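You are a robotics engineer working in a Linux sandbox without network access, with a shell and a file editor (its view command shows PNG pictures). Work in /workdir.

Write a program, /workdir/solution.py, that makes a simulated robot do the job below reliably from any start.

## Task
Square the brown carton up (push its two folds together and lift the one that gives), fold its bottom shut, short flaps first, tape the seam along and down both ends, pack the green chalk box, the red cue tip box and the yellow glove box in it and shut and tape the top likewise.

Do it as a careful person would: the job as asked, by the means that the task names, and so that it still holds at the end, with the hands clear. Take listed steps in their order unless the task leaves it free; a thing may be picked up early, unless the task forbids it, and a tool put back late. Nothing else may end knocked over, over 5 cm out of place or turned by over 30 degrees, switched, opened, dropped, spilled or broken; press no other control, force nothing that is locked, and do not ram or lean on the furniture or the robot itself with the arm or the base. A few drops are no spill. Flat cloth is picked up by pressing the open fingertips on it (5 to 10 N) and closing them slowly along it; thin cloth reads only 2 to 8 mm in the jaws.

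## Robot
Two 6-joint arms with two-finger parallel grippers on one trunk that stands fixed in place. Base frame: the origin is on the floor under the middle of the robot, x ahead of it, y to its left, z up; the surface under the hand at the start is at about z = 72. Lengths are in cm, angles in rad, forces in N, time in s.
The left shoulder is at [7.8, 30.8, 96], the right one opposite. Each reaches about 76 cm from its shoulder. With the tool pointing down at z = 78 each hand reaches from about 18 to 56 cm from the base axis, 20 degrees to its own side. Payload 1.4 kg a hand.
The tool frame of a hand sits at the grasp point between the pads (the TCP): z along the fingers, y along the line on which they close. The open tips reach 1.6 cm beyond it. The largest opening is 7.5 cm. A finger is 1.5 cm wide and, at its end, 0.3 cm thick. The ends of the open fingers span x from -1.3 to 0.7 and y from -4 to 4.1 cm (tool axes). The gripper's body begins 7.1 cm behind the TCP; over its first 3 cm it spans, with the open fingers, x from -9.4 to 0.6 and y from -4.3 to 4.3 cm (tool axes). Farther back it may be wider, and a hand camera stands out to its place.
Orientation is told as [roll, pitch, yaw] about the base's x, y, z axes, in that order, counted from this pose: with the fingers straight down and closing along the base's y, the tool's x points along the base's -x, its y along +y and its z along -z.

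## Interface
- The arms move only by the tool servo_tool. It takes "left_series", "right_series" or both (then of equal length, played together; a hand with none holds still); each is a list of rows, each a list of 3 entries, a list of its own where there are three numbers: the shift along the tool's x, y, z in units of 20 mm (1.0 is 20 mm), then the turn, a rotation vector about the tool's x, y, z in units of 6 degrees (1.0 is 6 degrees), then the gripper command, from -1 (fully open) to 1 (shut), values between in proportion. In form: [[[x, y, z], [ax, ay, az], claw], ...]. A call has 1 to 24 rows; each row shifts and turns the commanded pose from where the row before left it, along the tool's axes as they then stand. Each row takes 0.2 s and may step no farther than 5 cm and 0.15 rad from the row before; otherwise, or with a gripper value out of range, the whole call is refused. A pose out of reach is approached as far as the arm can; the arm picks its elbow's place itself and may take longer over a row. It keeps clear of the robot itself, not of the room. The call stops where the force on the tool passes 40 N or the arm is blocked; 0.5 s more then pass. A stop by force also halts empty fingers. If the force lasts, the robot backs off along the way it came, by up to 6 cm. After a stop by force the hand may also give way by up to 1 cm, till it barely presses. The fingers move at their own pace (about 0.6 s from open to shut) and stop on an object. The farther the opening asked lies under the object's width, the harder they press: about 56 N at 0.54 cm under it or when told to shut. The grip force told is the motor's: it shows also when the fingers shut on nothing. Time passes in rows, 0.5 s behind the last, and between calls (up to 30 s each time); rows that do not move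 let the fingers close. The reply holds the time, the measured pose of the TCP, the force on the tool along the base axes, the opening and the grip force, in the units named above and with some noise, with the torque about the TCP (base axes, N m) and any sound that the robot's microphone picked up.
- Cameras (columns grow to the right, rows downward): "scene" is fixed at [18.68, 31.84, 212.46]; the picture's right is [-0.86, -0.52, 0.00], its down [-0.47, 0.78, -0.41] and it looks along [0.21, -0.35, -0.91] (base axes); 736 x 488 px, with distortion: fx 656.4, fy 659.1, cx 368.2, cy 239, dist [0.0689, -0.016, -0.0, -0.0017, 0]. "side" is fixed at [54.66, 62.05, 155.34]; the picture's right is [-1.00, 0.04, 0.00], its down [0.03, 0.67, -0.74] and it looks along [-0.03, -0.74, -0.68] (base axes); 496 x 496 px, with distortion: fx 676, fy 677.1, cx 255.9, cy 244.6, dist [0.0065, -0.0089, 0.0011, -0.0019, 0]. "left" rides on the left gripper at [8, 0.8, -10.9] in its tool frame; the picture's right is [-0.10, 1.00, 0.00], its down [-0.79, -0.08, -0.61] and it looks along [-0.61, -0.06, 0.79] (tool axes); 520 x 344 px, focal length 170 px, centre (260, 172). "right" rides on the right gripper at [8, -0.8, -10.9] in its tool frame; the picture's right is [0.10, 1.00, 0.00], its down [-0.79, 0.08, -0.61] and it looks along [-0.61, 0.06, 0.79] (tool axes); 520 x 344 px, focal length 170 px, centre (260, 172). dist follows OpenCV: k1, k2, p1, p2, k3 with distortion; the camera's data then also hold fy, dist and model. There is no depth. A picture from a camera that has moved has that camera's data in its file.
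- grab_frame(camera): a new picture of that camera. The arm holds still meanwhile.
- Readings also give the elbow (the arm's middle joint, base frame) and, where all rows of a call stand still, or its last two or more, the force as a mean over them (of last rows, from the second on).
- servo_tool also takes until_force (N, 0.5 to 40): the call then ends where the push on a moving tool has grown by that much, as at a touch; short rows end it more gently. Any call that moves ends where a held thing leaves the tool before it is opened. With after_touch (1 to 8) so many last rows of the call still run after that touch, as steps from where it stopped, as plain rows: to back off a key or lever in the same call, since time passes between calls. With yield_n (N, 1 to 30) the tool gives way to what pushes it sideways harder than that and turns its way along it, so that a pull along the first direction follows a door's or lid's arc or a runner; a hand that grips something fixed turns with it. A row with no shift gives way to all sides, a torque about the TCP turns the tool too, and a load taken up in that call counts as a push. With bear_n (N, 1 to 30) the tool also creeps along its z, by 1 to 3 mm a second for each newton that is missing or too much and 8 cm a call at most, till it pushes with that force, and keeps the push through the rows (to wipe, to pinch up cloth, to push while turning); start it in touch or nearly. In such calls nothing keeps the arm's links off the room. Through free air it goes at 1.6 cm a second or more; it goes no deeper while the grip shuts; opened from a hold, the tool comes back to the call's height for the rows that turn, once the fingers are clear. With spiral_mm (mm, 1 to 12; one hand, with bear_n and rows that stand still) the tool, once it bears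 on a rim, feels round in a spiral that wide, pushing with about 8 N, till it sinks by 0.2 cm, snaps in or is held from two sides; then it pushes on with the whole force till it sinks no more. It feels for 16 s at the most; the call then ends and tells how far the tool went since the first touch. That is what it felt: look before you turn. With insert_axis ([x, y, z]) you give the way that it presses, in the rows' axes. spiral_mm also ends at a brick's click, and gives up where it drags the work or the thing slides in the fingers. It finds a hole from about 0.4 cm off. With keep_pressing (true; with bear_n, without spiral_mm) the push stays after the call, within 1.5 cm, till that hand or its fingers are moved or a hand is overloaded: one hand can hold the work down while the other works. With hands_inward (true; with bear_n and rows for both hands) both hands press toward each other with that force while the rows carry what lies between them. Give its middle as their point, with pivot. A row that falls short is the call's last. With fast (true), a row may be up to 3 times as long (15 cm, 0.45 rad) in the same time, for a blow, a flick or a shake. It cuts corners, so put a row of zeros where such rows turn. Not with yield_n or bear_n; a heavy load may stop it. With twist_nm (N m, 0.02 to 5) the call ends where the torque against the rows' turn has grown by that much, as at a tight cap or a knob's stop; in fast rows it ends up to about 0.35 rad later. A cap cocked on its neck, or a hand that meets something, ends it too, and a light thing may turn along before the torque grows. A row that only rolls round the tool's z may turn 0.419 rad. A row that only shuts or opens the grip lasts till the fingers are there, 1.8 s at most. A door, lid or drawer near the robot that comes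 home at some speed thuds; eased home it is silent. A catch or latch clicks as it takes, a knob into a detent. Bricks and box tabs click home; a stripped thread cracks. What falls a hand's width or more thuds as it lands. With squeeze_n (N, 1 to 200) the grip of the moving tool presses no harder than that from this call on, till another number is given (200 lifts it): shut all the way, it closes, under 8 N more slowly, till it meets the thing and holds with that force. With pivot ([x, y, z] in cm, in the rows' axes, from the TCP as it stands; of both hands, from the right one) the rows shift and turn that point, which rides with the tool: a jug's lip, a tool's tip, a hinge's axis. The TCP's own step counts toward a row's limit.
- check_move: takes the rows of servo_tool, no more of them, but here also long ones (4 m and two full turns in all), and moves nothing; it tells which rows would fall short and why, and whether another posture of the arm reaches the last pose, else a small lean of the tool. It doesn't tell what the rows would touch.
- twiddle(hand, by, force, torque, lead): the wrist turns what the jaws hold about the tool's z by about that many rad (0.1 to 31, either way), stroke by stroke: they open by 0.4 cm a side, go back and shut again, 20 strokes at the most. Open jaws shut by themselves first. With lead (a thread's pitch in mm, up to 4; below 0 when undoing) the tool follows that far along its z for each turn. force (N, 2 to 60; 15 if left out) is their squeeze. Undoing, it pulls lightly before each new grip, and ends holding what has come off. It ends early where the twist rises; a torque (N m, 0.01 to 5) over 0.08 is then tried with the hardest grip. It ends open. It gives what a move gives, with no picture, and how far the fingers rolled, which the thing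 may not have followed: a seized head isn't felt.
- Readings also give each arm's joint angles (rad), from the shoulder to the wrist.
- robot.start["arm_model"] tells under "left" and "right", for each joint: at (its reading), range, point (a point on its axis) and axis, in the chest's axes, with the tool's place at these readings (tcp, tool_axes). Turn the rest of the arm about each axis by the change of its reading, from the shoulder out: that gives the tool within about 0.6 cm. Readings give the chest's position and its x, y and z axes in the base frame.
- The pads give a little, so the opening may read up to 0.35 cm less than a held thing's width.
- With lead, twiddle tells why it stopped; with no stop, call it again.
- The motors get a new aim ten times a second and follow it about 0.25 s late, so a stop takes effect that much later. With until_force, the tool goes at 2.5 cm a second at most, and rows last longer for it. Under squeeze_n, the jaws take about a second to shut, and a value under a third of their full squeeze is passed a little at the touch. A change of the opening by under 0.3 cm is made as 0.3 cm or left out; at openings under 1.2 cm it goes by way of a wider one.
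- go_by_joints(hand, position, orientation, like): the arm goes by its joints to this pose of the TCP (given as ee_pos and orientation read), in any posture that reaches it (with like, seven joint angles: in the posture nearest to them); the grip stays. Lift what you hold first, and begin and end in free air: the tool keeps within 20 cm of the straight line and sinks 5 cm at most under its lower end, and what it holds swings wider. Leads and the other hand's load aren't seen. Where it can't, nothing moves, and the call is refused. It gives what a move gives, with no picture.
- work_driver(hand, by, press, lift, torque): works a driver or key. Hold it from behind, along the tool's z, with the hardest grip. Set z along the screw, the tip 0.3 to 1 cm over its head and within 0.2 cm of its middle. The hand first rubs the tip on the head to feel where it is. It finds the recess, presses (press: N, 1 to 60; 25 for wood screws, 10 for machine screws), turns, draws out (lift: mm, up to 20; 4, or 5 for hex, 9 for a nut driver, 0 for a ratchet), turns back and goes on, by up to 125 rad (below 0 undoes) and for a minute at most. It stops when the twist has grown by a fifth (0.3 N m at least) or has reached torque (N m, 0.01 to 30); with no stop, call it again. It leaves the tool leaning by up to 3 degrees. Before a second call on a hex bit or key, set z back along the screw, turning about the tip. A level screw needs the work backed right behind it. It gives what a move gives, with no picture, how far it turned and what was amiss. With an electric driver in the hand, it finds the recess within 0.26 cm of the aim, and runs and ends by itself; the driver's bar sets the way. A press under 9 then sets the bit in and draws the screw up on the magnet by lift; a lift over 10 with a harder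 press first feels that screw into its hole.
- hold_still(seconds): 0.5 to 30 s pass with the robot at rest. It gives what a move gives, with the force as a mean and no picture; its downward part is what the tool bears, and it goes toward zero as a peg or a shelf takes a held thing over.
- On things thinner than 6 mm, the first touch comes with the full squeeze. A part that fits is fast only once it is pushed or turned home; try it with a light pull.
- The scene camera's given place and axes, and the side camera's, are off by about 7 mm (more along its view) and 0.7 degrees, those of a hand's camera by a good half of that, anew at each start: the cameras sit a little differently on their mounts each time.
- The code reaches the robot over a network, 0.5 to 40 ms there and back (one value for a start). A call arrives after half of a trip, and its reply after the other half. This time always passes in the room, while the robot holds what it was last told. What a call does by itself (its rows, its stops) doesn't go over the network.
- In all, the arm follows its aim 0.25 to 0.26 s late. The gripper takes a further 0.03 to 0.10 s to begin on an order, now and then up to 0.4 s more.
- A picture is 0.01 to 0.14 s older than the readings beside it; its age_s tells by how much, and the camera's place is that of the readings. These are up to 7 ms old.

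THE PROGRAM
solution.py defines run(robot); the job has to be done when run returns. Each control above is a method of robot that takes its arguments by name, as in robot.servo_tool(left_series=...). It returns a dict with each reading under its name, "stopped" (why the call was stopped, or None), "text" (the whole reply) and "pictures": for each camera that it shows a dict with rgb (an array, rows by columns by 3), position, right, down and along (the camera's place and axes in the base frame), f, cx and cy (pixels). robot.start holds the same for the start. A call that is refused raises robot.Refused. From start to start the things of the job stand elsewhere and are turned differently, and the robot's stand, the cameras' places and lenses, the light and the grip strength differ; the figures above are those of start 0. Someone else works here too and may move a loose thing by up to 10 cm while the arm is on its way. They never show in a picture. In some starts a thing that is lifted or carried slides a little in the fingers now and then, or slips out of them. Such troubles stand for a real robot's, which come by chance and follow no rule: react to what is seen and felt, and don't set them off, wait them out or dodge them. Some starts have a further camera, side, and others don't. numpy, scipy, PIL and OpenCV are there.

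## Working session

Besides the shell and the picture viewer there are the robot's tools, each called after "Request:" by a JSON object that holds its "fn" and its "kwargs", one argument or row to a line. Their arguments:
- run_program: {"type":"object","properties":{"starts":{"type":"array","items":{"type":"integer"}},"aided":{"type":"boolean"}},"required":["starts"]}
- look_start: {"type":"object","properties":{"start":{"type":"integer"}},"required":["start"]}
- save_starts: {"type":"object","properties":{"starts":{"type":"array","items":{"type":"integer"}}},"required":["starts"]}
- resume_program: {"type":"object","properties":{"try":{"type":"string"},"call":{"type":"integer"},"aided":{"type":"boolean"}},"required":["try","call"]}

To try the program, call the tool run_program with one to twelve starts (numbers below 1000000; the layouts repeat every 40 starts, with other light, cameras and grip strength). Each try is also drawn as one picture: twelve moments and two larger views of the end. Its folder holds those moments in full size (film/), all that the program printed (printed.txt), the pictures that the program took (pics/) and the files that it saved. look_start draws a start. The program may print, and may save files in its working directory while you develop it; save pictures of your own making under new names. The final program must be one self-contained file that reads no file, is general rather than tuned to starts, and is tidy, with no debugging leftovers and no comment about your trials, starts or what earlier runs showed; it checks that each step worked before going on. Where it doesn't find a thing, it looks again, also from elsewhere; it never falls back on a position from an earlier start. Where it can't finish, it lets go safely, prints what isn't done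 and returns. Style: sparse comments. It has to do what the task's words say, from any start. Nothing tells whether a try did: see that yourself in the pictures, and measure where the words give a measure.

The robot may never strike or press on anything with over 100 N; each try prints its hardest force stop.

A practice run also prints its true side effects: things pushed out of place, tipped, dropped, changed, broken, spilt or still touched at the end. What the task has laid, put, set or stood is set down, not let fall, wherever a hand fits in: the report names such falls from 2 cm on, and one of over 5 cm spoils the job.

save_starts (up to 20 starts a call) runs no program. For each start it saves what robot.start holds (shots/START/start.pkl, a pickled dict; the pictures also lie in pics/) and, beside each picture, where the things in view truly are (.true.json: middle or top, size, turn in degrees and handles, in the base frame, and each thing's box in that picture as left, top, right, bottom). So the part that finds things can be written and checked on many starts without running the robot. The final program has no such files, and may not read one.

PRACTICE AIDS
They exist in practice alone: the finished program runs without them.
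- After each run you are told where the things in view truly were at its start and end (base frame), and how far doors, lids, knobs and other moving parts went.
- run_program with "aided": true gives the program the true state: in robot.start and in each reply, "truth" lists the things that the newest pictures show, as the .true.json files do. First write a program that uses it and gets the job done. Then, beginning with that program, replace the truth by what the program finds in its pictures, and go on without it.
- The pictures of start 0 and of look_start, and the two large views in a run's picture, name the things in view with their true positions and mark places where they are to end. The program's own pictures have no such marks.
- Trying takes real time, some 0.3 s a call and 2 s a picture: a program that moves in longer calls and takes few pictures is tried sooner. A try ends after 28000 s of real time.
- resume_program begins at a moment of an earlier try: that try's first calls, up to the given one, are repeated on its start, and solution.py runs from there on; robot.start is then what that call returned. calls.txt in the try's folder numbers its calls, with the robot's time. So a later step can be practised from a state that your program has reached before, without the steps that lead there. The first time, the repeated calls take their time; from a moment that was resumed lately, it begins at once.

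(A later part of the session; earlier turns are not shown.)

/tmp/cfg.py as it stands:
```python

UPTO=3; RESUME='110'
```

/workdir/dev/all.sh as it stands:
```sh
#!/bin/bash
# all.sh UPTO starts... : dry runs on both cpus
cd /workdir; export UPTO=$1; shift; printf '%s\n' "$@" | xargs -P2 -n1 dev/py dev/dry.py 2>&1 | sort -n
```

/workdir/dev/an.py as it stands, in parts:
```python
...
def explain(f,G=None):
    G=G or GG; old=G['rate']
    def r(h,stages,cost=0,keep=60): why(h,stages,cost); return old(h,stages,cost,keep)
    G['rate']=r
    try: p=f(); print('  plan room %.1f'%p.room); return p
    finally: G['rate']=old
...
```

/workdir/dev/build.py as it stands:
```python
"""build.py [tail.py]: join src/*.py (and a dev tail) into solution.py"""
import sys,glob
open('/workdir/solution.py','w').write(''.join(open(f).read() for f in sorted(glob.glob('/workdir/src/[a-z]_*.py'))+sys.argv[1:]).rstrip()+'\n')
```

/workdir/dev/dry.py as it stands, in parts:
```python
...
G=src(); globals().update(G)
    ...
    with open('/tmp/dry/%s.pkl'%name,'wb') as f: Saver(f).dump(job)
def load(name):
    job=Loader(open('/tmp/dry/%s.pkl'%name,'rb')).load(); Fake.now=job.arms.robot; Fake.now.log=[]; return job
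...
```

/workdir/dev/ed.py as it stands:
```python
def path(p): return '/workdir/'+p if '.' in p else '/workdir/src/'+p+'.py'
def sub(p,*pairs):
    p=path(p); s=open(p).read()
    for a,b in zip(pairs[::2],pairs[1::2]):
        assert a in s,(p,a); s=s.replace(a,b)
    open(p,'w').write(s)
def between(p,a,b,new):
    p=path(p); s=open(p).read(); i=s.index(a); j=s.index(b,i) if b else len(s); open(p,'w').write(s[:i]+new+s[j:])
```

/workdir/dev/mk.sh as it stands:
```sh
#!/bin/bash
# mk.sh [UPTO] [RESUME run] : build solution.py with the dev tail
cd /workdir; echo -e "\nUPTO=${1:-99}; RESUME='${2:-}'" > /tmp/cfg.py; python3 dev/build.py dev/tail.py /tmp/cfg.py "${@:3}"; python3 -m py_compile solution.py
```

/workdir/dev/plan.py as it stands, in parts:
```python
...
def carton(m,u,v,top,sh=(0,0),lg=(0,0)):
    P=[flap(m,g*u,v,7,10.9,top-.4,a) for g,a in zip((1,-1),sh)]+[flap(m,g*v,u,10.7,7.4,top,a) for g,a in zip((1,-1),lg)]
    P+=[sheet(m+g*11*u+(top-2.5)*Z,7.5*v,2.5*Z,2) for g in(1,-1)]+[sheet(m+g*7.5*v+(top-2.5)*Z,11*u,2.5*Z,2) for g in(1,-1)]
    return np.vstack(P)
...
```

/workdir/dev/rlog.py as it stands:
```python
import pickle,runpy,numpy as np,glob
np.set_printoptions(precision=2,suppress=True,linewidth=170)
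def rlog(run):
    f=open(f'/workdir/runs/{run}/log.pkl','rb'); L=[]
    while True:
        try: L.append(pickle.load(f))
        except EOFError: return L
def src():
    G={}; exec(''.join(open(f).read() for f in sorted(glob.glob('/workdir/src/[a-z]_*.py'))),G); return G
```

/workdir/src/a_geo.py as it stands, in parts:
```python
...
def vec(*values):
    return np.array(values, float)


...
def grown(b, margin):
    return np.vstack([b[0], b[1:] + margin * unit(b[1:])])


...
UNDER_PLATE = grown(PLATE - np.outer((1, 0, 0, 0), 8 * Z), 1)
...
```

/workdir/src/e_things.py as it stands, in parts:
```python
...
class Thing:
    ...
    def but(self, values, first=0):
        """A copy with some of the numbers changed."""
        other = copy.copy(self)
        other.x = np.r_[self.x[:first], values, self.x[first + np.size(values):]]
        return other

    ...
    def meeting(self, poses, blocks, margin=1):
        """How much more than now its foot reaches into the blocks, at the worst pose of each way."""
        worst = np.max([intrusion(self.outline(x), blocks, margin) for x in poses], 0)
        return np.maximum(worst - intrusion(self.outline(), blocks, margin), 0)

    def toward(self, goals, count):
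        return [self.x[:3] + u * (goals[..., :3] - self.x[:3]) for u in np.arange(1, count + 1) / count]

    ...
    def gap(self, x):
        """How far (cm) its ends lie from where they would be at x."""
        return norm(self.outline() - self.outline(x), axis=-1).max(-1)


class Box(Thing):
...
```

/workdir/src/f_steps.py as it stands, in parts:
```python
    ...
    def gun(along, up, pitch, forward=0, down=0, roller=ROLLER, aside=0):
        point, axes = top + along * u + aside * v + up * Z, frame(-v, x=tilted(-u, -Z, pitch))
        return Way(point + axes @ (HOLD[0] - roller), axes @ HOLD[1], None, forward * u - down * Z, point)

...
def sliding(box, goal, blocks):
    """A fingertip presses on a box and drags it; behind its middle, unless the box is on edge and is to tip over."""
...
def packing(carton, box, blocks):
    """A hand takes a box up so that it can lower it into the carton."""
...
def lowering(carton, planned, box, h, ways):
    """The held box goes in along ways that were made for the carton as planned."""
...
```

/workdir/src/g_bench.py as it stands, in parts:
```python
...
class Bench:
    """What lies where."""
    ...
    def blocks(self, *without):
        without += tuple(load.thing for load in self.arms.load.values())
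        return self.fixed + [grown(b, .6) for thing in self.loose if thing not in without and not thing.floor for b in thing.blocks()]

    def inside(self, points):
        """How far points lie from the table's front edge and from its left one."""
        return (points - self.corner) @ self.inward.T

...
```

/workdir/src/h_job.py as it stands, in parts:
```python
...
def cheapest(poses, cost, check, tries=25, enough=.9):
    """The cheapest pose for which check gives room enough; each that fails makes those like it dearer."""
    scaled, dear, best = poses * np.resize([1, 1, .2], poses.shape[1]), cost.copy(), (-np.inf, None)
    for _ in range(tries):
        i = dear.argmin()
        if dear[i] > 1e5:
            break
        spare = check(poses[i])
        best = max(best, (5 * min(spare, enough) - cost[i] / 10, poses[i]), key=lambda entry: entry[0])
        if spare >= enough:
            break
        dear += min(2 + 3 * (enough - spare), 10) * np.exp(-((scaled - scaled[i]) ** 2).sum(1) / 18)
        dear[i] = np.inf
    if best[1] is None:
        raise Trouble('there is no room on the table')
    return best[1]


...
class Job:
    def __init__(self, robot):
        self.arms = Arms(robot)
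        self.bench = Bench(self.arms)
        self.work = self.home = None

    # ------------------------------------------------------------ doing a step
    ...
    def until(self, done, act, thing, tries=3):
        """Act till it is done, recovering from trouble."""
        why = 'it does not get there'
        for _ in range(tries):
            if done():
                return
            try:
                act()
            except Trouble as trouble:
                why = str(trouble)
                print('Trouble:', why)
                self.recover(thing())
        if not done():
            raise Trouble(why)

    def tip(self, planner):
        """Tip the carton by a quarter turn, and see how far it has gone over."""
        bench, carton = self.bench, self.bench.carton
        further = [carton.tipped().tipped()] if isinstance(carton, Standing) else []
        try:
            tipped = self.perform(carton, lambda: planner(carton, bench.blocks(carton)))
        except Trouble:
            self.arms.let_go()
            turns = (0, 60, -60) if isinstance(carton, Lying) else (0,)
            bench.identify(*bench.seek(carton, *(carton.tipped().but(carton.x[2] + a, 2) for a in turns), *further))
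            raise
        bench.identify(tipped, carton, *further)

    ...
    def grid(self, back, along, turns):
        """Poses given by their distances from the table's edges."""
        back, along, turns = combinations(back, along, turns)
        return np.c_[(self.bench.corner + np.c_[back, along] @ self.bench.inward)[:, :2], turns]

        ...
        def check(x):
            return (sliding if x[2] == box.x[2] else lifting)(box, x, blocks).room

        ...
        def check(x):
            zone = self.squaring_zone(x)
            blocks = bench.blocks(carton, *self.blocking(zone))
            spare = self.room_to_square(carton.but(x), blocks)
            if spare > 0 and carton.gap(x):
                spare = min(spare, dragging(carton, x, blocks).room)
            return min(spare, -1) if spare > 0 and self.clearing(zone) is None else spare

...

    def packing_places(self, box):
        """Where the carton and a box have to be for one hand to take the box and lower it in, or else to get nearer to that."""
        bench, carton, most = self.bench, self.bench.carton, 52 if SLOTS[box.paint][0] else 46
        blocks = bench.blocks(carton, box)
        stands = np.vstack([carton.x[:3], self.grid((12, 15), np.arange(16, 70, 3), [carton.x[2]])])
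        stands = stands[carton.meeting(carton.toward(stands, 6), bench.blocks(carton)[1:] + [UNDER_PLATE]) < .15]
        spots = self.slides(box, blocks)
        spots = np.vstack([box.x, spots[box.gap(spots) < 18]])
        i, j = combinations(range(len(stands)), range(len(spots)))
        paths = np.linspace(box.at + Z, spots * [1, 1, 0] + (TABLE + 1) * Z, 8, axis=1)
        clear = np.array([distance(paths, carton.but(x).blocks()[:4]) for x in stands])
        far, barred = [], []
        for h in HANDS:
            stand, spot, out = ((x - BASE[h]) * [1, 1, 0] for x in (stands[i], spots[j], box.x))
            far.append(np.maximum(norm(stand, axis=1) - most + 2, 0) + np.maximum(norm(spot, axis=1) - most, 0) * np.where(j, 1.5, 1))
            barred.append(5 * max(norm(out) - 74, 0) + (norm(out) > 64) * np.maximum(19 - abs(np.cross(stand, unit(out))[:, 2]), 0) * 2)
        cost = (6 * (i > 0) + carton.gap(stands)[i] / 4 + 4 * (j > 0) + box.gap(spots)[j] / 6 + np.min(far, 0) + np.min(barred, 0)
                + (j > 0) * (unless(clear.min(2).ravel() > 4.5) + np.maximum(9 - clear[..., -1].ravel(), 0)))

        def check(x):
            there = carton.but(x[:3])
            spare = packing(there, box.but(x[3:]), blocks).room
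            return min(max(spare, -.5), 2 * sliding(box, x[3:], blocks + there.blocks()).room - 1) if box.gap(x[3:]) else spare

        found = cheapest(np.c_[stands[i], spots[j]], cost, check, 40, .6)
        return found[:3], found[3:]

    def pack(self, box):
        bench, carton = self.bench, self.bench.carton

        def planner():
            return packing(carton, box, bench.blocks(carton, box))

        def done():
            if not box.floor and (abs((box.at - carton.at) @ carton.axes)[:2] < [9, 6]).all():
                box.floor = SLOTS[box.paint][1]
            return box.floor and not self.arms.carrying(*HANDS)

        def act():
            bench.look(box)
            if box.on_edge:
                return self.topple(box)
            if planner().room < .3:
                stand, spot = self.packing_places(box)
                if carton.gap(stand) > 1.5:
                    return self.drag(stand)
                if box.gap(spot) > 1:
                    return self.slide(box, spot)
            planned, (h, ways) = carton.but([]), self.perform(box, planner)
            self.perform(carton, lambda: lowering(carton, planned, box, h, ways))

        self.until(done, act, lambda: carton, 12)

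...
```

Request:
{"fn": "resume_program", "kwargs": {
  "try": "110_start130",
  "call": 96,
  "aided": true
}}

```text
start 130: the program ran to its end; ended at 267 s after 35 calls; force stops 0; side effects: none; picture: runs/111_start130/film.png
truly, at the start (base frame, cm): brown carton middle [50.4, -13.1, 72.2], turned -128.0 degrees; green chalk box middle [60.7, 7.2, 73.4], turned 60.0 degrees; brown carton inside top [46.8, -10.4, 79.8], turned -128.0 degrees; red cue tip box middle [54.9, 15.9, 73.5], turned -138.0 degrees; yellow glove box middle [68.1, -2.9, 73.7], turned 166.0 degrees; brown carton back bottom flap middle [34.1, -19.4, 73.1], turned to 0.0 degrees (shut 90.0, open 0.0); brown carton right bottom flap middle [32.2, -22.4, 72.4], turned to -0.0 degrees (shut 90.0, open 0.0); brown carton back wall middle [41.1, -24.9, 73.1], turned to 178.0 degrees (shut 90.0, open 0.0); brown carton front bottom flap middle [43.4, -7.6, 72.2], turned to 0.0 degrees (shut 90.0, open 0.0); brown carton left bottom flap middle [45.8, -5.1, 72.8], turned to 0.0 degrees (shut 90.0, open 0.0); brown carton back top flap middle [48.1, -30.4, 73.1], turned to 0.0 degrees (shut 90.0, open 0.0); brown carton left wall middle [52.5, -10.4, 72.8], turned to 2.0 degrees (shut 90.0, open 0.0); red tape gun middle [28.0, -43.5, 74.9], turned -37.0 degrees; brown carton front top flap middle [57.3, -18.6, 72.2], turned to 0.0 degrees (shut 90.0, open 0.0); brown carton left top flap middle [59.2, -15.6, 72.8], turned to 0.0 degrees (shut 90.0, open 0.0)
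truly, at the end (base frame, cm): brown carton middle [46.6, -3.9, 84.6], turned 148.0 degrees; green chalk box middle [60.7, 7.2, 73.4], turned 60.0 degrees; brown carton inside top [42.6, -10.4, 89.1], turned 148.0 degrees; red cue tip box middle [54.9, 15.9, 73.5], turned -138.0 degrees; yellow glove box middle [68.1, -2.9, 73.7], turned 166.0 degrees; brown carton back bottom flap middle [36.6, -15.6, 93.5], turned to -0.0 degrees (shut 90.0, open 0.0); brown carton right bottom flap middle [32.2, -3.9, 93.1], turned to 1.2 degrees (shut 90.0, open 0.0); brown carton front bottom flap middle [46.6, -3.9, 93.5], turned to 0.0 degrees (shut 90.0, open 0.0); brown carton back wall middle [36.6, -15.6, 84.6], turned to 99.2 degrees (shut 90.0, open 0.0); brown carton right wall middle [32.1, -3.9, 84.6], turned to 80.8 degrees (shut 90.0, open 0.0); brown carton left bottom flap middle [51.1, -15.6, 93.1], turned to -0.0 degrees (shut 90.0, open 0.0); brown carton right top flap middle [32.1, -3.9, 76.2], turned to -0.0 degrees (shut 90.0, open 0.0); brown carton left wall middle [51.1, -15.6, 84.6], turned to 80.8 degrees (shut 90.0, open 0.0); brown carton front top flap middle [46.6, -4.0, 75.8], turned to 1.2 degrees (shut 90.0, open 0.0); brown carton back top flap middle [36.6, -15.6, 75.8], turned to -0.8 degrees (shut 90.0, open 0.0); brown carton left top flap middle [51.1, -15.6, 76.2], turned to -0.0 degrees (shut 90.0, open 0.0)
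truly, parts that move: brown carton back bottom flap turns from 90 (shut) to 0 (open) degrees: 0 at the start, 0 to 0 on the way, -0 at the end; brown carton right bottom flap turns from 90 (shut) to 0 (open) degrees: -0 at the start, -1 to 1.2 on the way, 1.2 at the end; brown carton back wall turns from 90 (shut) to 0 (open) degrees: 178 at the start, 45 to 178 on the way, 99.2 at the end; brown carton front bottom flap turns from 90 (shut) to 0 (open) degrees: 0 at the start, 0 to 0 on the way, 0 at the end; brown carton left bottom flap turns from 90 (shut) to 0 (open) degrees: 0 at the start, 0 to 0 on the way, -0 at the end; brown carton back top flap turns from 90 (shut) to 0 (open) degrees: 0 at the start, -2 to 0 on the way, -0.8 at the end; brown carton left wall turns from 90 (shut) to 0 (open) degrees: 2 at the start, 2 to 135 on the way, 80.8 at the end; brown carton front top flap turns from 90 (shut) to 0 (open) degrees: 0 at the start, 0 to 2.4 on the way, 1.2 at the end
Trouble: forced
END t266
```

```bash
cd /workdir; dev/mk.sh 9 110; cat /tmp/dry_a.txt
```

```text
1 FAIL 7 packing the red box: the arms have no room for it t545 pics102 cpu45 and:1.0 shift:3.0 short:2.2 long:2.8 long:2.7 nudgi:2.9 takin:3.0 tapin:2.0 on_ax:3.0 on_ax:2.7 packig:1.9 lower:1.5 slidir:-3.8 !no_room_for_it slidir:-3.8 !no_room_for_it slidir:-3.8 !no_room_for_it 
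5 FAIL 6 packing the green box: the arms have no room for it t562 pics99 cpu95 agg:3.0 squar:0.9 overf:2.2 stand:1.5 short:3.0 long:2.6 long:2.7 nudgi:2.6 takin:3.0 tapin:-0.1 on_ax:3.0 on_ax:2.7 packig:-1.6 !no_room_for_it packig:-1.6 !no_room_for_it packig:-1.6 !no_room_for_it 
10 ok t932 pics174 cpu27  
21 ok t990 pics180 cpu100  
```

Request:
{"fn": "resume_program", "kwargs": {
  "try": "110_start121",
  "call": 417,
  "aided": true
}}

```text
start 121: the program ran to its end; ended at 1090 s after 232 calls; force stops 0; side effects: none; picture: runs/112_start121/film.png
truly, at the start (base frame, cm): brown carton middle [45.4, -18.8, 72.2], turned -119.0 degrees; green chalk box middle [56.8, 6.6, 73.4], turned -8.0 degrees; brown carton inside top [41.5, -16.7, 79.8], turned -119.0 degrees; red cue tip box middle [64.3, -4.2, 73.5], turned -147.0 degrees; yellow glove box middle [75.7, -15.9, 73.7], turned 136.0 degrees; brown carton back bottom flap middle [30.5, -27.7, 73.1], turned to 0.0 degrees (shut 90.0, open 0.0); brown carton back wall middle [38.3, -32.0, 73.1], turned to 178.0 degrees (shut 90.0, open 0.0); brown carton front bottom flap middle [37.6, -14.6, 72.2], turned to 0.0 degrees (shut 90.0, open 0.0); brown carton left bottom flap middle [39.6, -11.7, 72.8], turned to 0.0 degrees (shut 90.0, open 0.0); red tape gun middle [22.0, -46.0, 74.9], turned -46.0 degrees; brown carton back top flap middle [46.1, -36.2, 73.1], turned to 0.0 degrees (shut 90.0, open 0.0); brown carton left wall middle [47.1, -15.7, 72.8], turned to 2.0 degrees (shut 90.0, open 0.0); brown carton front top flap middle [53.2, -23.1, 72.2], turned to 0.0 degrees (shut 90.0, open 0.0); brown carton left top flap middle [54.6, -19.8, 72.8], turned to 0.0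 degrees (shut 90.0, open 0.0)
truly, at the end (base frame, cm): brown carton middle [40.6, -14.9, 77.2], turned 145.0 degrees; green chalk box middle [48.1, -7.0, 74.0], turned -32.0 degrees; brown carton inside top [45.0, -8.7, 72.8], turned 145.0 degrees; red cue tip box middle [45.7, -12.7, 74.2], turned 146.0 degrees; yellow glove box middle [44.6, -8.4, 77.2], turned -125.0 degrees; brown carton front top flap middle [40.6, -14.9, 86.1], turned to 0.5 degrees (shut 90.0, open 0.0); brown carton back top flap middle [48.9, -2.1, 86.1], turned to 1.1 degrees (shut 90.0, open 0.0); brown carton right top flap middle [35.6, -2.0, 85.7], turned to 0.1 degrees (shut 90.0, open 0.0); brown carton left top flap middle [53.8, -14.9, 85.7], turned to 1.5 degrees (shut 90.0, open 0.0); brown carton back wall middle [48.9, -2.0, 77.2], turned to 92.5 degrees (shut 90.0, open 0.0); brown carton right wall middle [35.6, -2.0, 77.2], turned to 87.5 degrees (shut 90.0, open 0.0); brown carton left wall middle [53.9, -14.9, 77.2], turned to 87.5 degrees (shut 90.0, open 0.0); brown carton front bottom flap middle [42.8, -11.8, 72.2], turned to 90.2 degrees (shut 90.0, open 0.0); brown carton right bottom flap middle [38.8, -4.1, 72.7], turned to 91.9 degrees (shut 90.0, open 0.0); brown carton left bottom flap middle [50.7, -12.9, 72.6], turned to 89.9 degrees (shut 90.0, open 0.0); brown carton back bottom flap middle [46.7, -5.1, 72.2], turned to 90.2 degrees (shut 90.0, open 0.0)
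truly, parts that move: brown carton back bottom flap turns from 90 (shut) to 0 (open) degrees: 0 at the start, 0 to 90.5 on the way, 90.2 at the end; brown carton back wall turns from 90 (shut) to 0 (open) degrees: 178 at the start, 45 to 178 on the way, 92.5 at the end; brown carton front bottom flap turns from 90 (shut) to 0 (open) degrees: 0 at the start, -3.3 to 90.4 on the way, 90.2 at the end; brown carton left bottom flap turns from 90 (shut) to 0 (open) degrees: 0 at the start, -1.1 to 151.9 on the way, 89.9 at the end; brown carton back top flap turns from 90 (shut) to 0 (open) degrees: 0 at the start, 0 to 11.9 on the way, 1.1 at the end; brown carton left wall turns from 90 (shut) to 0 (open) degrees: 2 at the start, 2 to 135 on the way, 87.5 at the end; brown carton front top flap turns from 90 (shut) to 0 (open) degrees: 0 at the start, -2.2 to 4.5 on the way, 0.5 at the end; brown carton left top flap turns from 90 (shut) to 0 (open) degrees: 0 at the start, 0 to 1.9 on the way, 1.5 at the end
Trouble: the arms have no room for it
Trouble: the arms have no room for it
Trouble: the arms have no room for it
Trouble: the arms have no room for it
END t1090
```

```bash
cd /workdir; cat > /tmp/t.py <<'E'
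from dry import *
import an
for n,k in ((1,1),(5,0)):
    job=load('%d_first'%n); b=job.bench; box=b.boxes[k]; c=b.carton
    print(n,'carton',c.x[:3],'boxes',[x.x for x in b.boxes],'gun',b.gun.x)
    stand,spot=job.packing_places(box); print(' ->',stand,spot)
    if box.gap(spot)>1: an.explain(lambda: sliding(box,spot,b.blocks(box)),G)
    else: an.explain(lambda: packing(c,box,b.blocks(c,box)),G)
E
dev/py /tmp/t.py 2>&1 | cut -c1-220; dev/py dev/lay.py 1_first 5_first
```

```text
1 carton [ 42.27  -8.03 140.  ] boxes [array([56.8,  6.6, -8. ]), array([  64.3,   -4.2, -147. ]), array([ 75.7, -15.9, 136. ])] gun [ 29.22 -48.11 -96.  ]
 -> [ 42.27  -8.03 140.  ] [  55.93   10.17 -147.  ]
   left room-8.5 cost2.2 skin#7:0.8 skin#7:0.8 skin#1:-2.1 skin#1:-8.5
   right room-3.8 cost0.4 link#10:2.5 skin#6:2.1 link#11:-3.8 link#11:-1.1
  plan room -3.8
5 carton [ 35.71  -5.09 142.5 ] boxes [array([  23.68,    5.81, -131.  ]), array([ 45.1,  17.3, -35. ]), array([65.66, -3.45, 37.  ])] gun [ 29.14 -47.92 -98.  ]
 -> [ 35.71  -5.09 142.5 ] [  23.68    5.81 -131.  ]
   left room-2.5 cost1.6 skin#17:-1.9 skin#13:-2.5 skin#17:-1.7 skin#17:-1.7 skin#17:-0.1 guard:5.5 lim1:6.5 lim1:6.4
   right room-1.6 cost0.3 skin#15:-1.2 skin#13:-1.6 link#19:-1.5 skin#18:0.0 skin#18:0.3 skin#18:2.4 lim4:5.4 lim4:4.1
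  plan room -1.6
```

View /workdir/v/a.png

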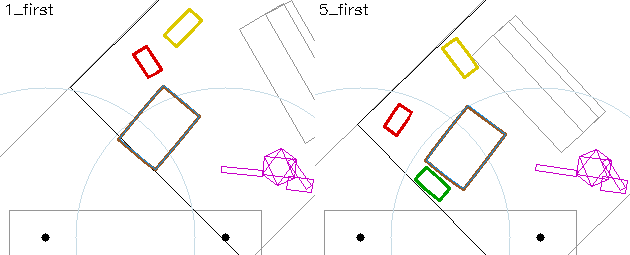

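```bash
cd /workdir; cat > /tmp/e.py <<'E'
from ed import *
sub('h_job','''    for _ in range(tries):
        i = dear.argmin()''','''    for k in range(tries):
        i = dear.argmin()''',
'''.sum(1) / 18)''','''.sum(1) / max(18, k))''',
'''    def packing_places(self, box):''','''    def packing_places(self, box, enough):''',
'''        stands = np.vstack([carton.x[:3], self.grid((12, 15), np.arange(16, 70, 3), [carton.x[2]])])
        stands = stands[carton.meeting(carton.toward(stands, 6), bench.blocks(carton)[1:] + [UNDER_PLATE]) < .15]
''','''        back, along = bench.inside(carton.at)
        stands = np.vstack([carton.x[:3], self.grid((12, 15), np.arange(16, 70, 3), [carton.x[2]]),
                            self.grid((back, back + 4), along + vec(-8, -4, 4, 8, 13), [carton.x[2]])])
        stands = stands[carton.meeting(carton.toward(stands, 6), bench.blocks(carton)[1:] + [UNDER_PLATE]) < .15]
''',
'''            spare = packing(there, box.but(x[3:]), blocks).room
            return min(max(spare, -.5), 2 * sliding(box, x[3:], blocks + there.blocks()).room - 1) if box.gap(x[3:]) else spare

        found = cheapest(np.c_[stands[i], spots[j]], cost, check, 40, .6)
''','''            if not box.gap(x[3:]):
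                return packing(there, box, blocks).room
            spare = 2 * sliding(box, x[3:], blocks + there.blocks()).room - 1
            return spare if spare < -.5 else np.clip(packing(there, box.but(x[3:]), blocks).room, -.5, spare)

        found = cheapest(np.c_[stands[i], spots[j]], cost, check, 110, enough)
''',
'''        bench, carton = self.bench, self.bench.carton

        def planner():
            return packing(''','''        bench, carton, before = self.bench, self.bench.carton, self.troubles

        def planner():
            return packing(''',
'''            if planner().room < .3:
                stand, spot = self.packing_places(box)
''','''            wanted = .3 + .3 * min(self.troubles - before, 4)
            if planner().room < wanted:
                stand, spot = self.packing_places(box, wanted + .3)
''',
'''        self.work = self.home = None
''','''        self.work, self.home, self.troubles = None, None, 0
''',
'''                why = str(trouble)
''','''                why, self.troubles = str(trouble), self.troubles + 1
''',
'self.until(done, act, lambda: carton, 12)','self.until(done, act, lambda: carton, 16)')
E
dev/py /tmp/e.py; sed -i 's/^def load(name):/Job.troubles=0\ndef load(name):/' dev/dry.py; time FROM=6 V=1 dev/all.sh 9 1 5
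```

```text
1 ok t744 pics162 cpu18 packig:1.9 lower:1.5 slidir:-3.8 !no_room_for_it slidir:-3.8 !no_room_for_it shift:3.0 slidir:3.0 packir:1.9 lower:1.5 shift:2.6 slidiy:0.6 slidiy:3.0 packiy:0.4 lower:1.5 
5 ok t725 pics147 cpu12 shift:3.0 slidig:3.0 packig:1.0 lower:1.5 packir:1.9 lower:1.5 shift:2.5 slidiy:0.6 packiy:0.5 lower:1.5 
real	0m18.243s
user	0m30.474s
sys	0m0.386s
```

```bash
cd /workdir; cat > /tmp/t.py <<'E'
from dry import *
job=load('1_first'); b=job.bench; box=b.boxes[1]; c=b.carton
old=G['cheapest']
def ch(poses,cost,check,*a):
    log=[]
    def c2(x): r=check(x); log.append((r,x)); return r
    r=old(poses,cost,c2,*a); print(len(poses),(cost<1e5).sum(),len(log),r)
    for s,x in log[:4]+log[-4:]: print('%.1f'%s,x)
    return r
G['cheapest']=ch
stand,spot=job.packing_places(box,.6)
print(sliding(box,spot,b.blocks(c,box)+c.blocks()).room, sliding(box,spot,b.blocks(box)).room)
E
dev/py /tmp/t.py 2>&1 | cut -c1-220
```

```text
2717 2172 4 [  42.27   -8.03  140.     55.93   10.17 -147.  ]
-5.7 [  42.27   -8.03  140.     57.36  -19.53 -147.  ]
-0.5 [  42.27   -8.03  140.     51.69    5.92 -147.  ]
-3.9 [  42.27   -8.03  140.     64.3    -4.2  -147.  ]
1.0 [  42.27   -8.03  140.     55.93   10.17 -147.  ]
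-5.7 [  42.27   -8.03  140.     57.36  -19.53 -147.  ]
-0.5 [  42.27   -8.03  140.     51.69    5.92 -147.  ]
-3.9 [  42.27   -8.03  140.     64.3    -4.2  -147.  ]
1.0 [  42.27   -8.03  140.     55.93   10.17 -147.  ]
1.0067454338073731 -3.8458707869052886
```

```bash
cd /workdir; cat > /tmp/e.py <<'E'
from ed import *
sub('h_job','sliding(box, x[3:], blocks + there.blocks()).room','sliding(box, x[3:], blocks + [grown(b, .6) for b in there.blocks()]).room')
E
dev/py /tmp/e.py; grep -n "blocks + [a-z]*\.blocks()\|bare + " src/h_job.py | cut -c1-170; (dev/all.sh 99 $(seq 0 39) > /tmp/dry_a.txt 2>&1 &); sleep 560; cat /tmp/dry_a.txt
```

```text
246:                      lambda: taking(gun.but(self.gun_place(longs, bare)), bare + longs.blocks())]
275:        return cheapest(poses, cost, lambda x: taking(gun.but(x), blocks + carton.blocks()).room, 80, 1.3)
```

```bash
cd /workdir; for i in $(seq 56); do pgrep -f dry.py >/dev/null || break; sleep 10; done; awk '$2!="ok" || NF>5' /tmp/dry_a.txt | cut -c1-260; wc -l /tmp/dry_a.txt
```

```text
0 /tmp/dry_a.txt
```

```bash
cd /workdir; for i in $(seq 56); do pgrep -f "dev/dry.py" >/dev/null || break; sleep 10; done; awk '$2!="ok" || NF>5' /tmp/dry_a.txt | cut -c1-260; wc -l /tmp/dry_a.txt; pgrep -af "dev/dry.py" | cut -c1-80
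```

```text
5 ok t1009 pics192 cpu103 tapin:-0.1 
7 ok t994 pics183 cpu50  {'squaring rguard': -0.4}
14 ok t1299 pics282 cpu130  {'hauling rguard': -0.7}
15 ok t1082 pics213 cpu77 takin:-0.3 
17 ok t961 pics183 cpu44  {'sliding arms': -1.2}
22 ok t1071 pics213 cpu51  {'sliding rguard': -0.5}
40 /tmp/dry_a.txt
```

```bash
cd /workdir; dev/mk.sh; rm -rf /tmp/src_c23; cp -r src /tmp/src_c23; rm -rf runs/0[0-8]*/pics 2>/dev/null; df -h /workdir | tail -1
```

```text
/dev/vda        252G   33G   49G  40% /
```

Request:
{"fn": "run_program", "kwargs": {
  "starts": [131,132,133,134,135,136,137,138,139,140,141],
  "aided": true
}}

```text
start 131: the program ran to its end; ended at 1457 s after 797 calls; force stops 0; side effects: none; picture: runs/113_start131/film.png
truly, at the start (base frame, cm): brown carton middle [42.1, -15.2, 72.2], turned -135.0 degrees; green chalk box middle [47.4, 15.3, 73.4], turned -54.0 degrees; brown carton inside top [38.9, -12.0, 79.8], turned -135.0 degrees; red cue tip box middle [55.6, 9.1, 73.5], turned 52.0 degrees; yellow glove box middle [67.4, -4.5, 73.7], turned -157.0 degrees; brown carton back bottom flap middle [25.2, -19.5, 73.1], turned to 0.0 degrees (shut 90.0, open 0.0); brown carton back wall middle [31.5, -25.8, 73.1], turned to 178.0 degrees (shut 90.0, open 0.0); brown carton front bottom flap middle [35.8, -8.9, 72.2], turned to 0.0 degrees (shut 90.0, open 0.0); brown carton left bottom flap middle [38.6, -6.7, 72.8], turned to 0.0 degrees (shut 90.0, open 0.0); brown carton left wall middle [44.6, -12.7, 72.8], turned to 2.0 degrees (shut 90.0, open 0.0); brown carton back top flap middle [37.8, -32.1, 73.1], turned to 0.0 degrees (shut 90.0, open 0.0); brown carton front top flap middle [48.4, -21.5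, 72.2], turned to 0.0 degrees (shut 90.0, open 0.0); brown carton left top flap middle [50.6, -18.7, 72.8], turned to 0.0 degrees (shut 90.0, open 0.0); red tape gun middle [12.6, -38.8, 74.9], turned -45.0 degrees
truly, at the end (base frame, cm): brown carton middle [38.0, -11.1, 77.2], turned 136.0 degrees; green chalk box middle [47.2, -5.2, 74.1], turned -44.0 degrees; brown carton inside top [43.3, -5.5, 72.8], turned 136.0 degrees; red cue tip box middle [41.8, -8.5, 74.1], turned 140.0 degrees; yellow glove box middle [42.7, -5.4, 77.2], turned 45.0 degrees; brown carton right top flap middle [37.8, -0.1, 81.7], turned to 92.8 degrees (shut 90.0, open 0.0); brown carton right wall middle [35.0, 2.4, 77.2], turned to 87.4 degrees (shut 90.0, open 0.0); brown carton back top flap middle [45.5, -2.3, 82.3], turned to 90.3 degrees (shut 90.0, open 0.0); brown carton front top flap middle [40.6, -8.3, 82.3], turned to 90.3 degrees (shut 90.0, open 0.0); red tape gun middle [14.9, -38.5, 74.9], turned -45.0 degrees; brown carton left top flap middle [48.3, -10.5, 81.9], turned to 90.0 degrees (shut 90.0, open 0.0); brown carton back wall middle [48.1, 0.5, 77.2], turned to 92.6 degrees (shut 90.0, open 0.0); brown carton left wall middle [51.2, -13.0, 77.2], turned to 87.4 degrees (shut 90.0, open 0.0); carton leaflet middle [60.9, -44.6, 85.3], turned -134.0 degrees; brown carton back bottom flap middle [45.5, -2.3, 72.2], turned to 90.0 degrees (shut 90.0, open 0.0); brown carton front bottom flap middle [40.6, -8.3, 72.2], turned to 90.0 degrees (shut 90.0, open 0.0)
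truly, parts that move: brown carton back bottom flap turns from 90 (shut) to 0 (open) degrees: 0 at the start, -0.9 to 90.5 on the way, 90 at the end; brown carton back wall turns from 90 (shut) to 0 (open) degrees: 178 at the start, 45 to 178 on the way, 92.6 at the end; brown carton front bottom flap turns from 90 (shut) to 0 (open) degrees: 0 at the start, 0 to 90.5 on the way, 90 at the end; brown carton left bottom flap turns from 90 (shut) to 0 (open) degrees: 0 at the start, -2.4 to 159 on the way, 89.7 at the end; brown carton left wall turns from 90 (shut) to 0 (open) degrees: 2 at the start, 2 to 135 on the way, 87.4 at the end; brown carton back top flap turns from 90 (shut) to 0 (open) degrees: 0 at the start, -0.1 to 90.3 on the way, 90.3 at the end; brown carton front top flap turns from 90 (shut) to 0 (open) degrees: 0 at the start, -1.5 to 90.3 on the way, 90.3 at the end; brown carton left top flap turns from 90 (shut) to 0 (open) degrees: 0 at the start, 0 to 146.7 on the way, 90 at the end
Trouble: the fingers have not closed on the red box
END t1457

start 132: the program ran to its end; ended at 1883 s after 1053 calls; force stops 1, the hardest at 41 N; side effects: none; picture: runs/113_start132/film.png
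truly, at the start (base frame, cm): brown carton middle [50.7, -24.5, 72.2], turned -129.0 degrees; green chalk box middle [44.9, 6.0, 73.4], turned -14.0 degrees; brown carton inside top [47.2, -21.8, 79.8], turned -129.0 degrees; red cue tip box middle [55.8, -3.5, 73.5], turned 178.0 degrees; yellow glove box middle [67.4, -12.7, 73.7], turned 166.0 degrees; brown carton back bottom flap middle [34.4, -30.7, 73.1], turned to 0.0 degrees (shut 90.0, open 0.0); brown carton front bottom flap middle [43.8, -19.0, 72.2], turned to 0.0 degrees (shut 90.0, open 0.0); brown carton back wall middle [41.3, -36.2, 73.1], turned to 178.0 degrees (shut 90.0, open 0.0); brown carton left bottom flap middle [46.3, -16.5, 72.8], turned to 0.0 degrees (shut 90.0, open 0.0); brown carton left wall middle [52.9, -21.8, 72.8], turned to 2.0 degrees (shut 90.0, open 0.0); red tape gun middle [16.6, -44.2, 74.9], turned -40.0 degrees; brown carton back top flap middle [48.2, -41.8, 73.1], turned to 0.0 degrees (shut 90.0, open 0.0); brown carton front top flap middle [57.6, -30.1, 72.2], turned to 0.0 degrees (shut 90.0, open 0.0); brown carton left top flap middle [59.5, -27.1, 72.8], turned to 0.0 degrees (shut 90.0, open 0.0); carton leaflet middle [65.7, -44.1, 85.3], turned -126.0 degrees
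truly, at the end (base frame, cm): brown carton middle [39.9, -6.6, 77.2], turned -32.0 degrees; green chalk box middle [39.5, -12.0, 74.0], turned -32.0 degrees; brown carton inside top [35.8, -13.1, 72.8], turned -32.0 degrees; red cue tip box middle [45.5, 3.1, 73.5], turned 176.0 degrees; yellow glove box middle [67.5, -12.8, 73.7], turned 166.0 degrees; brown carton back top flap middle [32.2, -19.9, 86.1], turned to -0.1 degrees (shut 90.0, open 0.0); brown carton right top flap middle [45.6, -19.2, 85.7], turned to -0.8 degrees (shut 90.0, open 0.0); brown carton back wall middle [32.2, -19.9, 77.2], turned to 92.6 degrees (shut 90.0, open 0.0); red tape gun middle [29.7, -41.0, 74.9], turned -80.0 degrees; brown carton front top flap middle [39.9, -6.5, 86.1], turned to -1.3 degrees (shut 90.0, open 0.0); brown carton left top flap middle [29.7, -9.0, 83.3], turned to 68.8 degrees (shut 90.0, open 0.0); brown carton right wall middle [45.5, -19.2, 77.2], turned to 87.4 degrees (shut 90.0, open 0.0); brown carton back bottom flap middle [34.3, -16.7, 72.2], turned to 90.0 degrees (shut 90.0, open 0.0); brown carton left wall middle [26.6, -7.3, 77.2], turned to 87.4 degrees (shut 90.0, open 0.0); brown carton right bottom flap middle [42.2, -17.3, 72.5], turned to 89.7 degrees (shut 90.0, open 0.0); brown carton left bottom flap middle [29.9, -9.2, 72.5], turned to 89.7 degrees (shut 90.0, open 0.0)
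truly, parts that move: brown carton back bottom flap turns from 90 (shut) to 0 (open) degrees: 0 at the start, -2.7 to 90.3 on the way, 90 at the end; brown carton front bottom flap turns from 90 (shut) to 0 (open) degrees: 0 at the start, -1.2 to 90.3 on the way, 90 at the end; brown carton back wall turns from 90 (shut) to 0 (open) degrees: 178 at the start, 45 to 178 on the way, 92.6 at the end; brown carton left bottom flap turns from 90 (shut) to 0 (open) degrees: 0 at the start, 0 to 151.7 on the way, 89.7 at the end; brown carton left wall turns from 90 (shut) to 0 (open) degrees: 2 at the start, 2 to 135 on the way, 87.4 at the end; brown carton back top flap turns from 90 (shut) to 0 (open) degrees: 0 at the start, -1.5 to 1.6 on the way, -0.1 at the end; brown carton front top flap turns from 90 (shut) to 0 (open) degrees: 0 at the start, -1.3 to 3.8 on the way, -1.3 at the end; brown carton left top flap turns from 90 (shut) to 0 (open) degrees: 0 at the start, -0.5 to 127 on the way, 68.8 at the end
Trouble: stopped in row 5 (right hand): the force on the tool passed its limit at 41 N (the readings are from after the stop) (hand on the robot's body); the commanded pose is now the measured one
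Trouble: the red box has not gone in
Trouble: stopped in row 16 (left hand): the arm was blocked (hand on something outside); the commanded pose is now the measured one
Trouble: the red box has not gone in
Trouble: stopped in row 6 (left hand): the arm was blocked (hand on something outside); the commanded pose is now the measured one
Trouble: stopped in row 6 (left hand): the arm was blocked (hand on something outside); the commanded pose is now the measured one
Trouble: stopped in row 6 (left hand): the arm was blocked (hand on something outside); the commanded pose is now the measured one
Trouble: stopped in row 6 (left hand): the arm was blocked (hand on something outside); the commanded pose is now the measured one
Trouble: stopped in row 6 (left hand): the arm was blocked (hand on something outside); the commanded pose is now the measured one
Trouble: stopped in row 6 (left hand): the arm was blocked (hand on something outside); the commanded pose is now the measured one
Trouble: stopped in row 6 (left hand): the arm was blocked (hand on something outside); the commanded pose is now the measured one
Trouble: stopped in row 6 (left hand): the arm was blocked (hand on something outside); the commanded pose is now the measured one
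Trouble: the red box has not gone in
Trouble: stopped in row 6 (left hand): the arm was blocked (hand on something outside); the commanded pose is now the measured one
STOPPED packing the red box : stopped in row 6 (left hand): the arm was blocked (hand on something outside); the commanded pose is now the measured one t1879

start 133: the program ran to its end; ended at 1676 s after 964 calls; force stops 0; side effects: none; picture: runs/113_start133/film.png
truly, at the start (base frame, cm): brown carton middle [36.6, -1.5, 72.2], turned -145.0 degrees; green chalk box middle [44.5, 18.3, 73.4], turned 23.0 degrees; brown carton inside top [34.0, 2.2, 79.8], turned -145.0 degrees; red cue tip box middle [66.0, 6.2, 73.5], turned 132.0 degrees; yellow glove box middle [56.1, 4.8, 73.7], turned 129.0 degrees; brown carton back top flap middle [29.3, -17.4, 73.1], turned to 0.0 degrees (shut 90.0, open 0.0); brown carton front top flap middle [41.6, -8.8, 72.2], turned to 0.0 degrees (shut 90.0, open 0.0); brown carton left top flap middle [44.3, -6.5, 72.8], turned to 0.0 degrees (shut 90.0, open 0.0); brown carton back wall middle [24.3, -10.1, 73.1], turned to 178.0 degrees (shut 90.0, open 0.0); brown carton left bottom flap middle [34.6, 7.5, 72.8], turned to 0.0 degrees (shut 90.0, open 0.0); brown carton left wall middle [39.5, 0.5, 72.8], turned to 2.0 degrees (shut 90.0, open 0.0); brown carton front bottom flap middle [31.5, 5.8, 72.2], turned to 0.0 degrees (shut 90.0, open 0.0); brown carton back bottom flap middle [19.2, -2.8, 73.1], turned to 0.0 degrees (shut 90.0, open 0.0); carton leaflet middle [50.0, -39.2, 85.3], turned -136.0 degrees; red tape gun middle [10.9, -32.0, 74.9], turned -23.0 degrees
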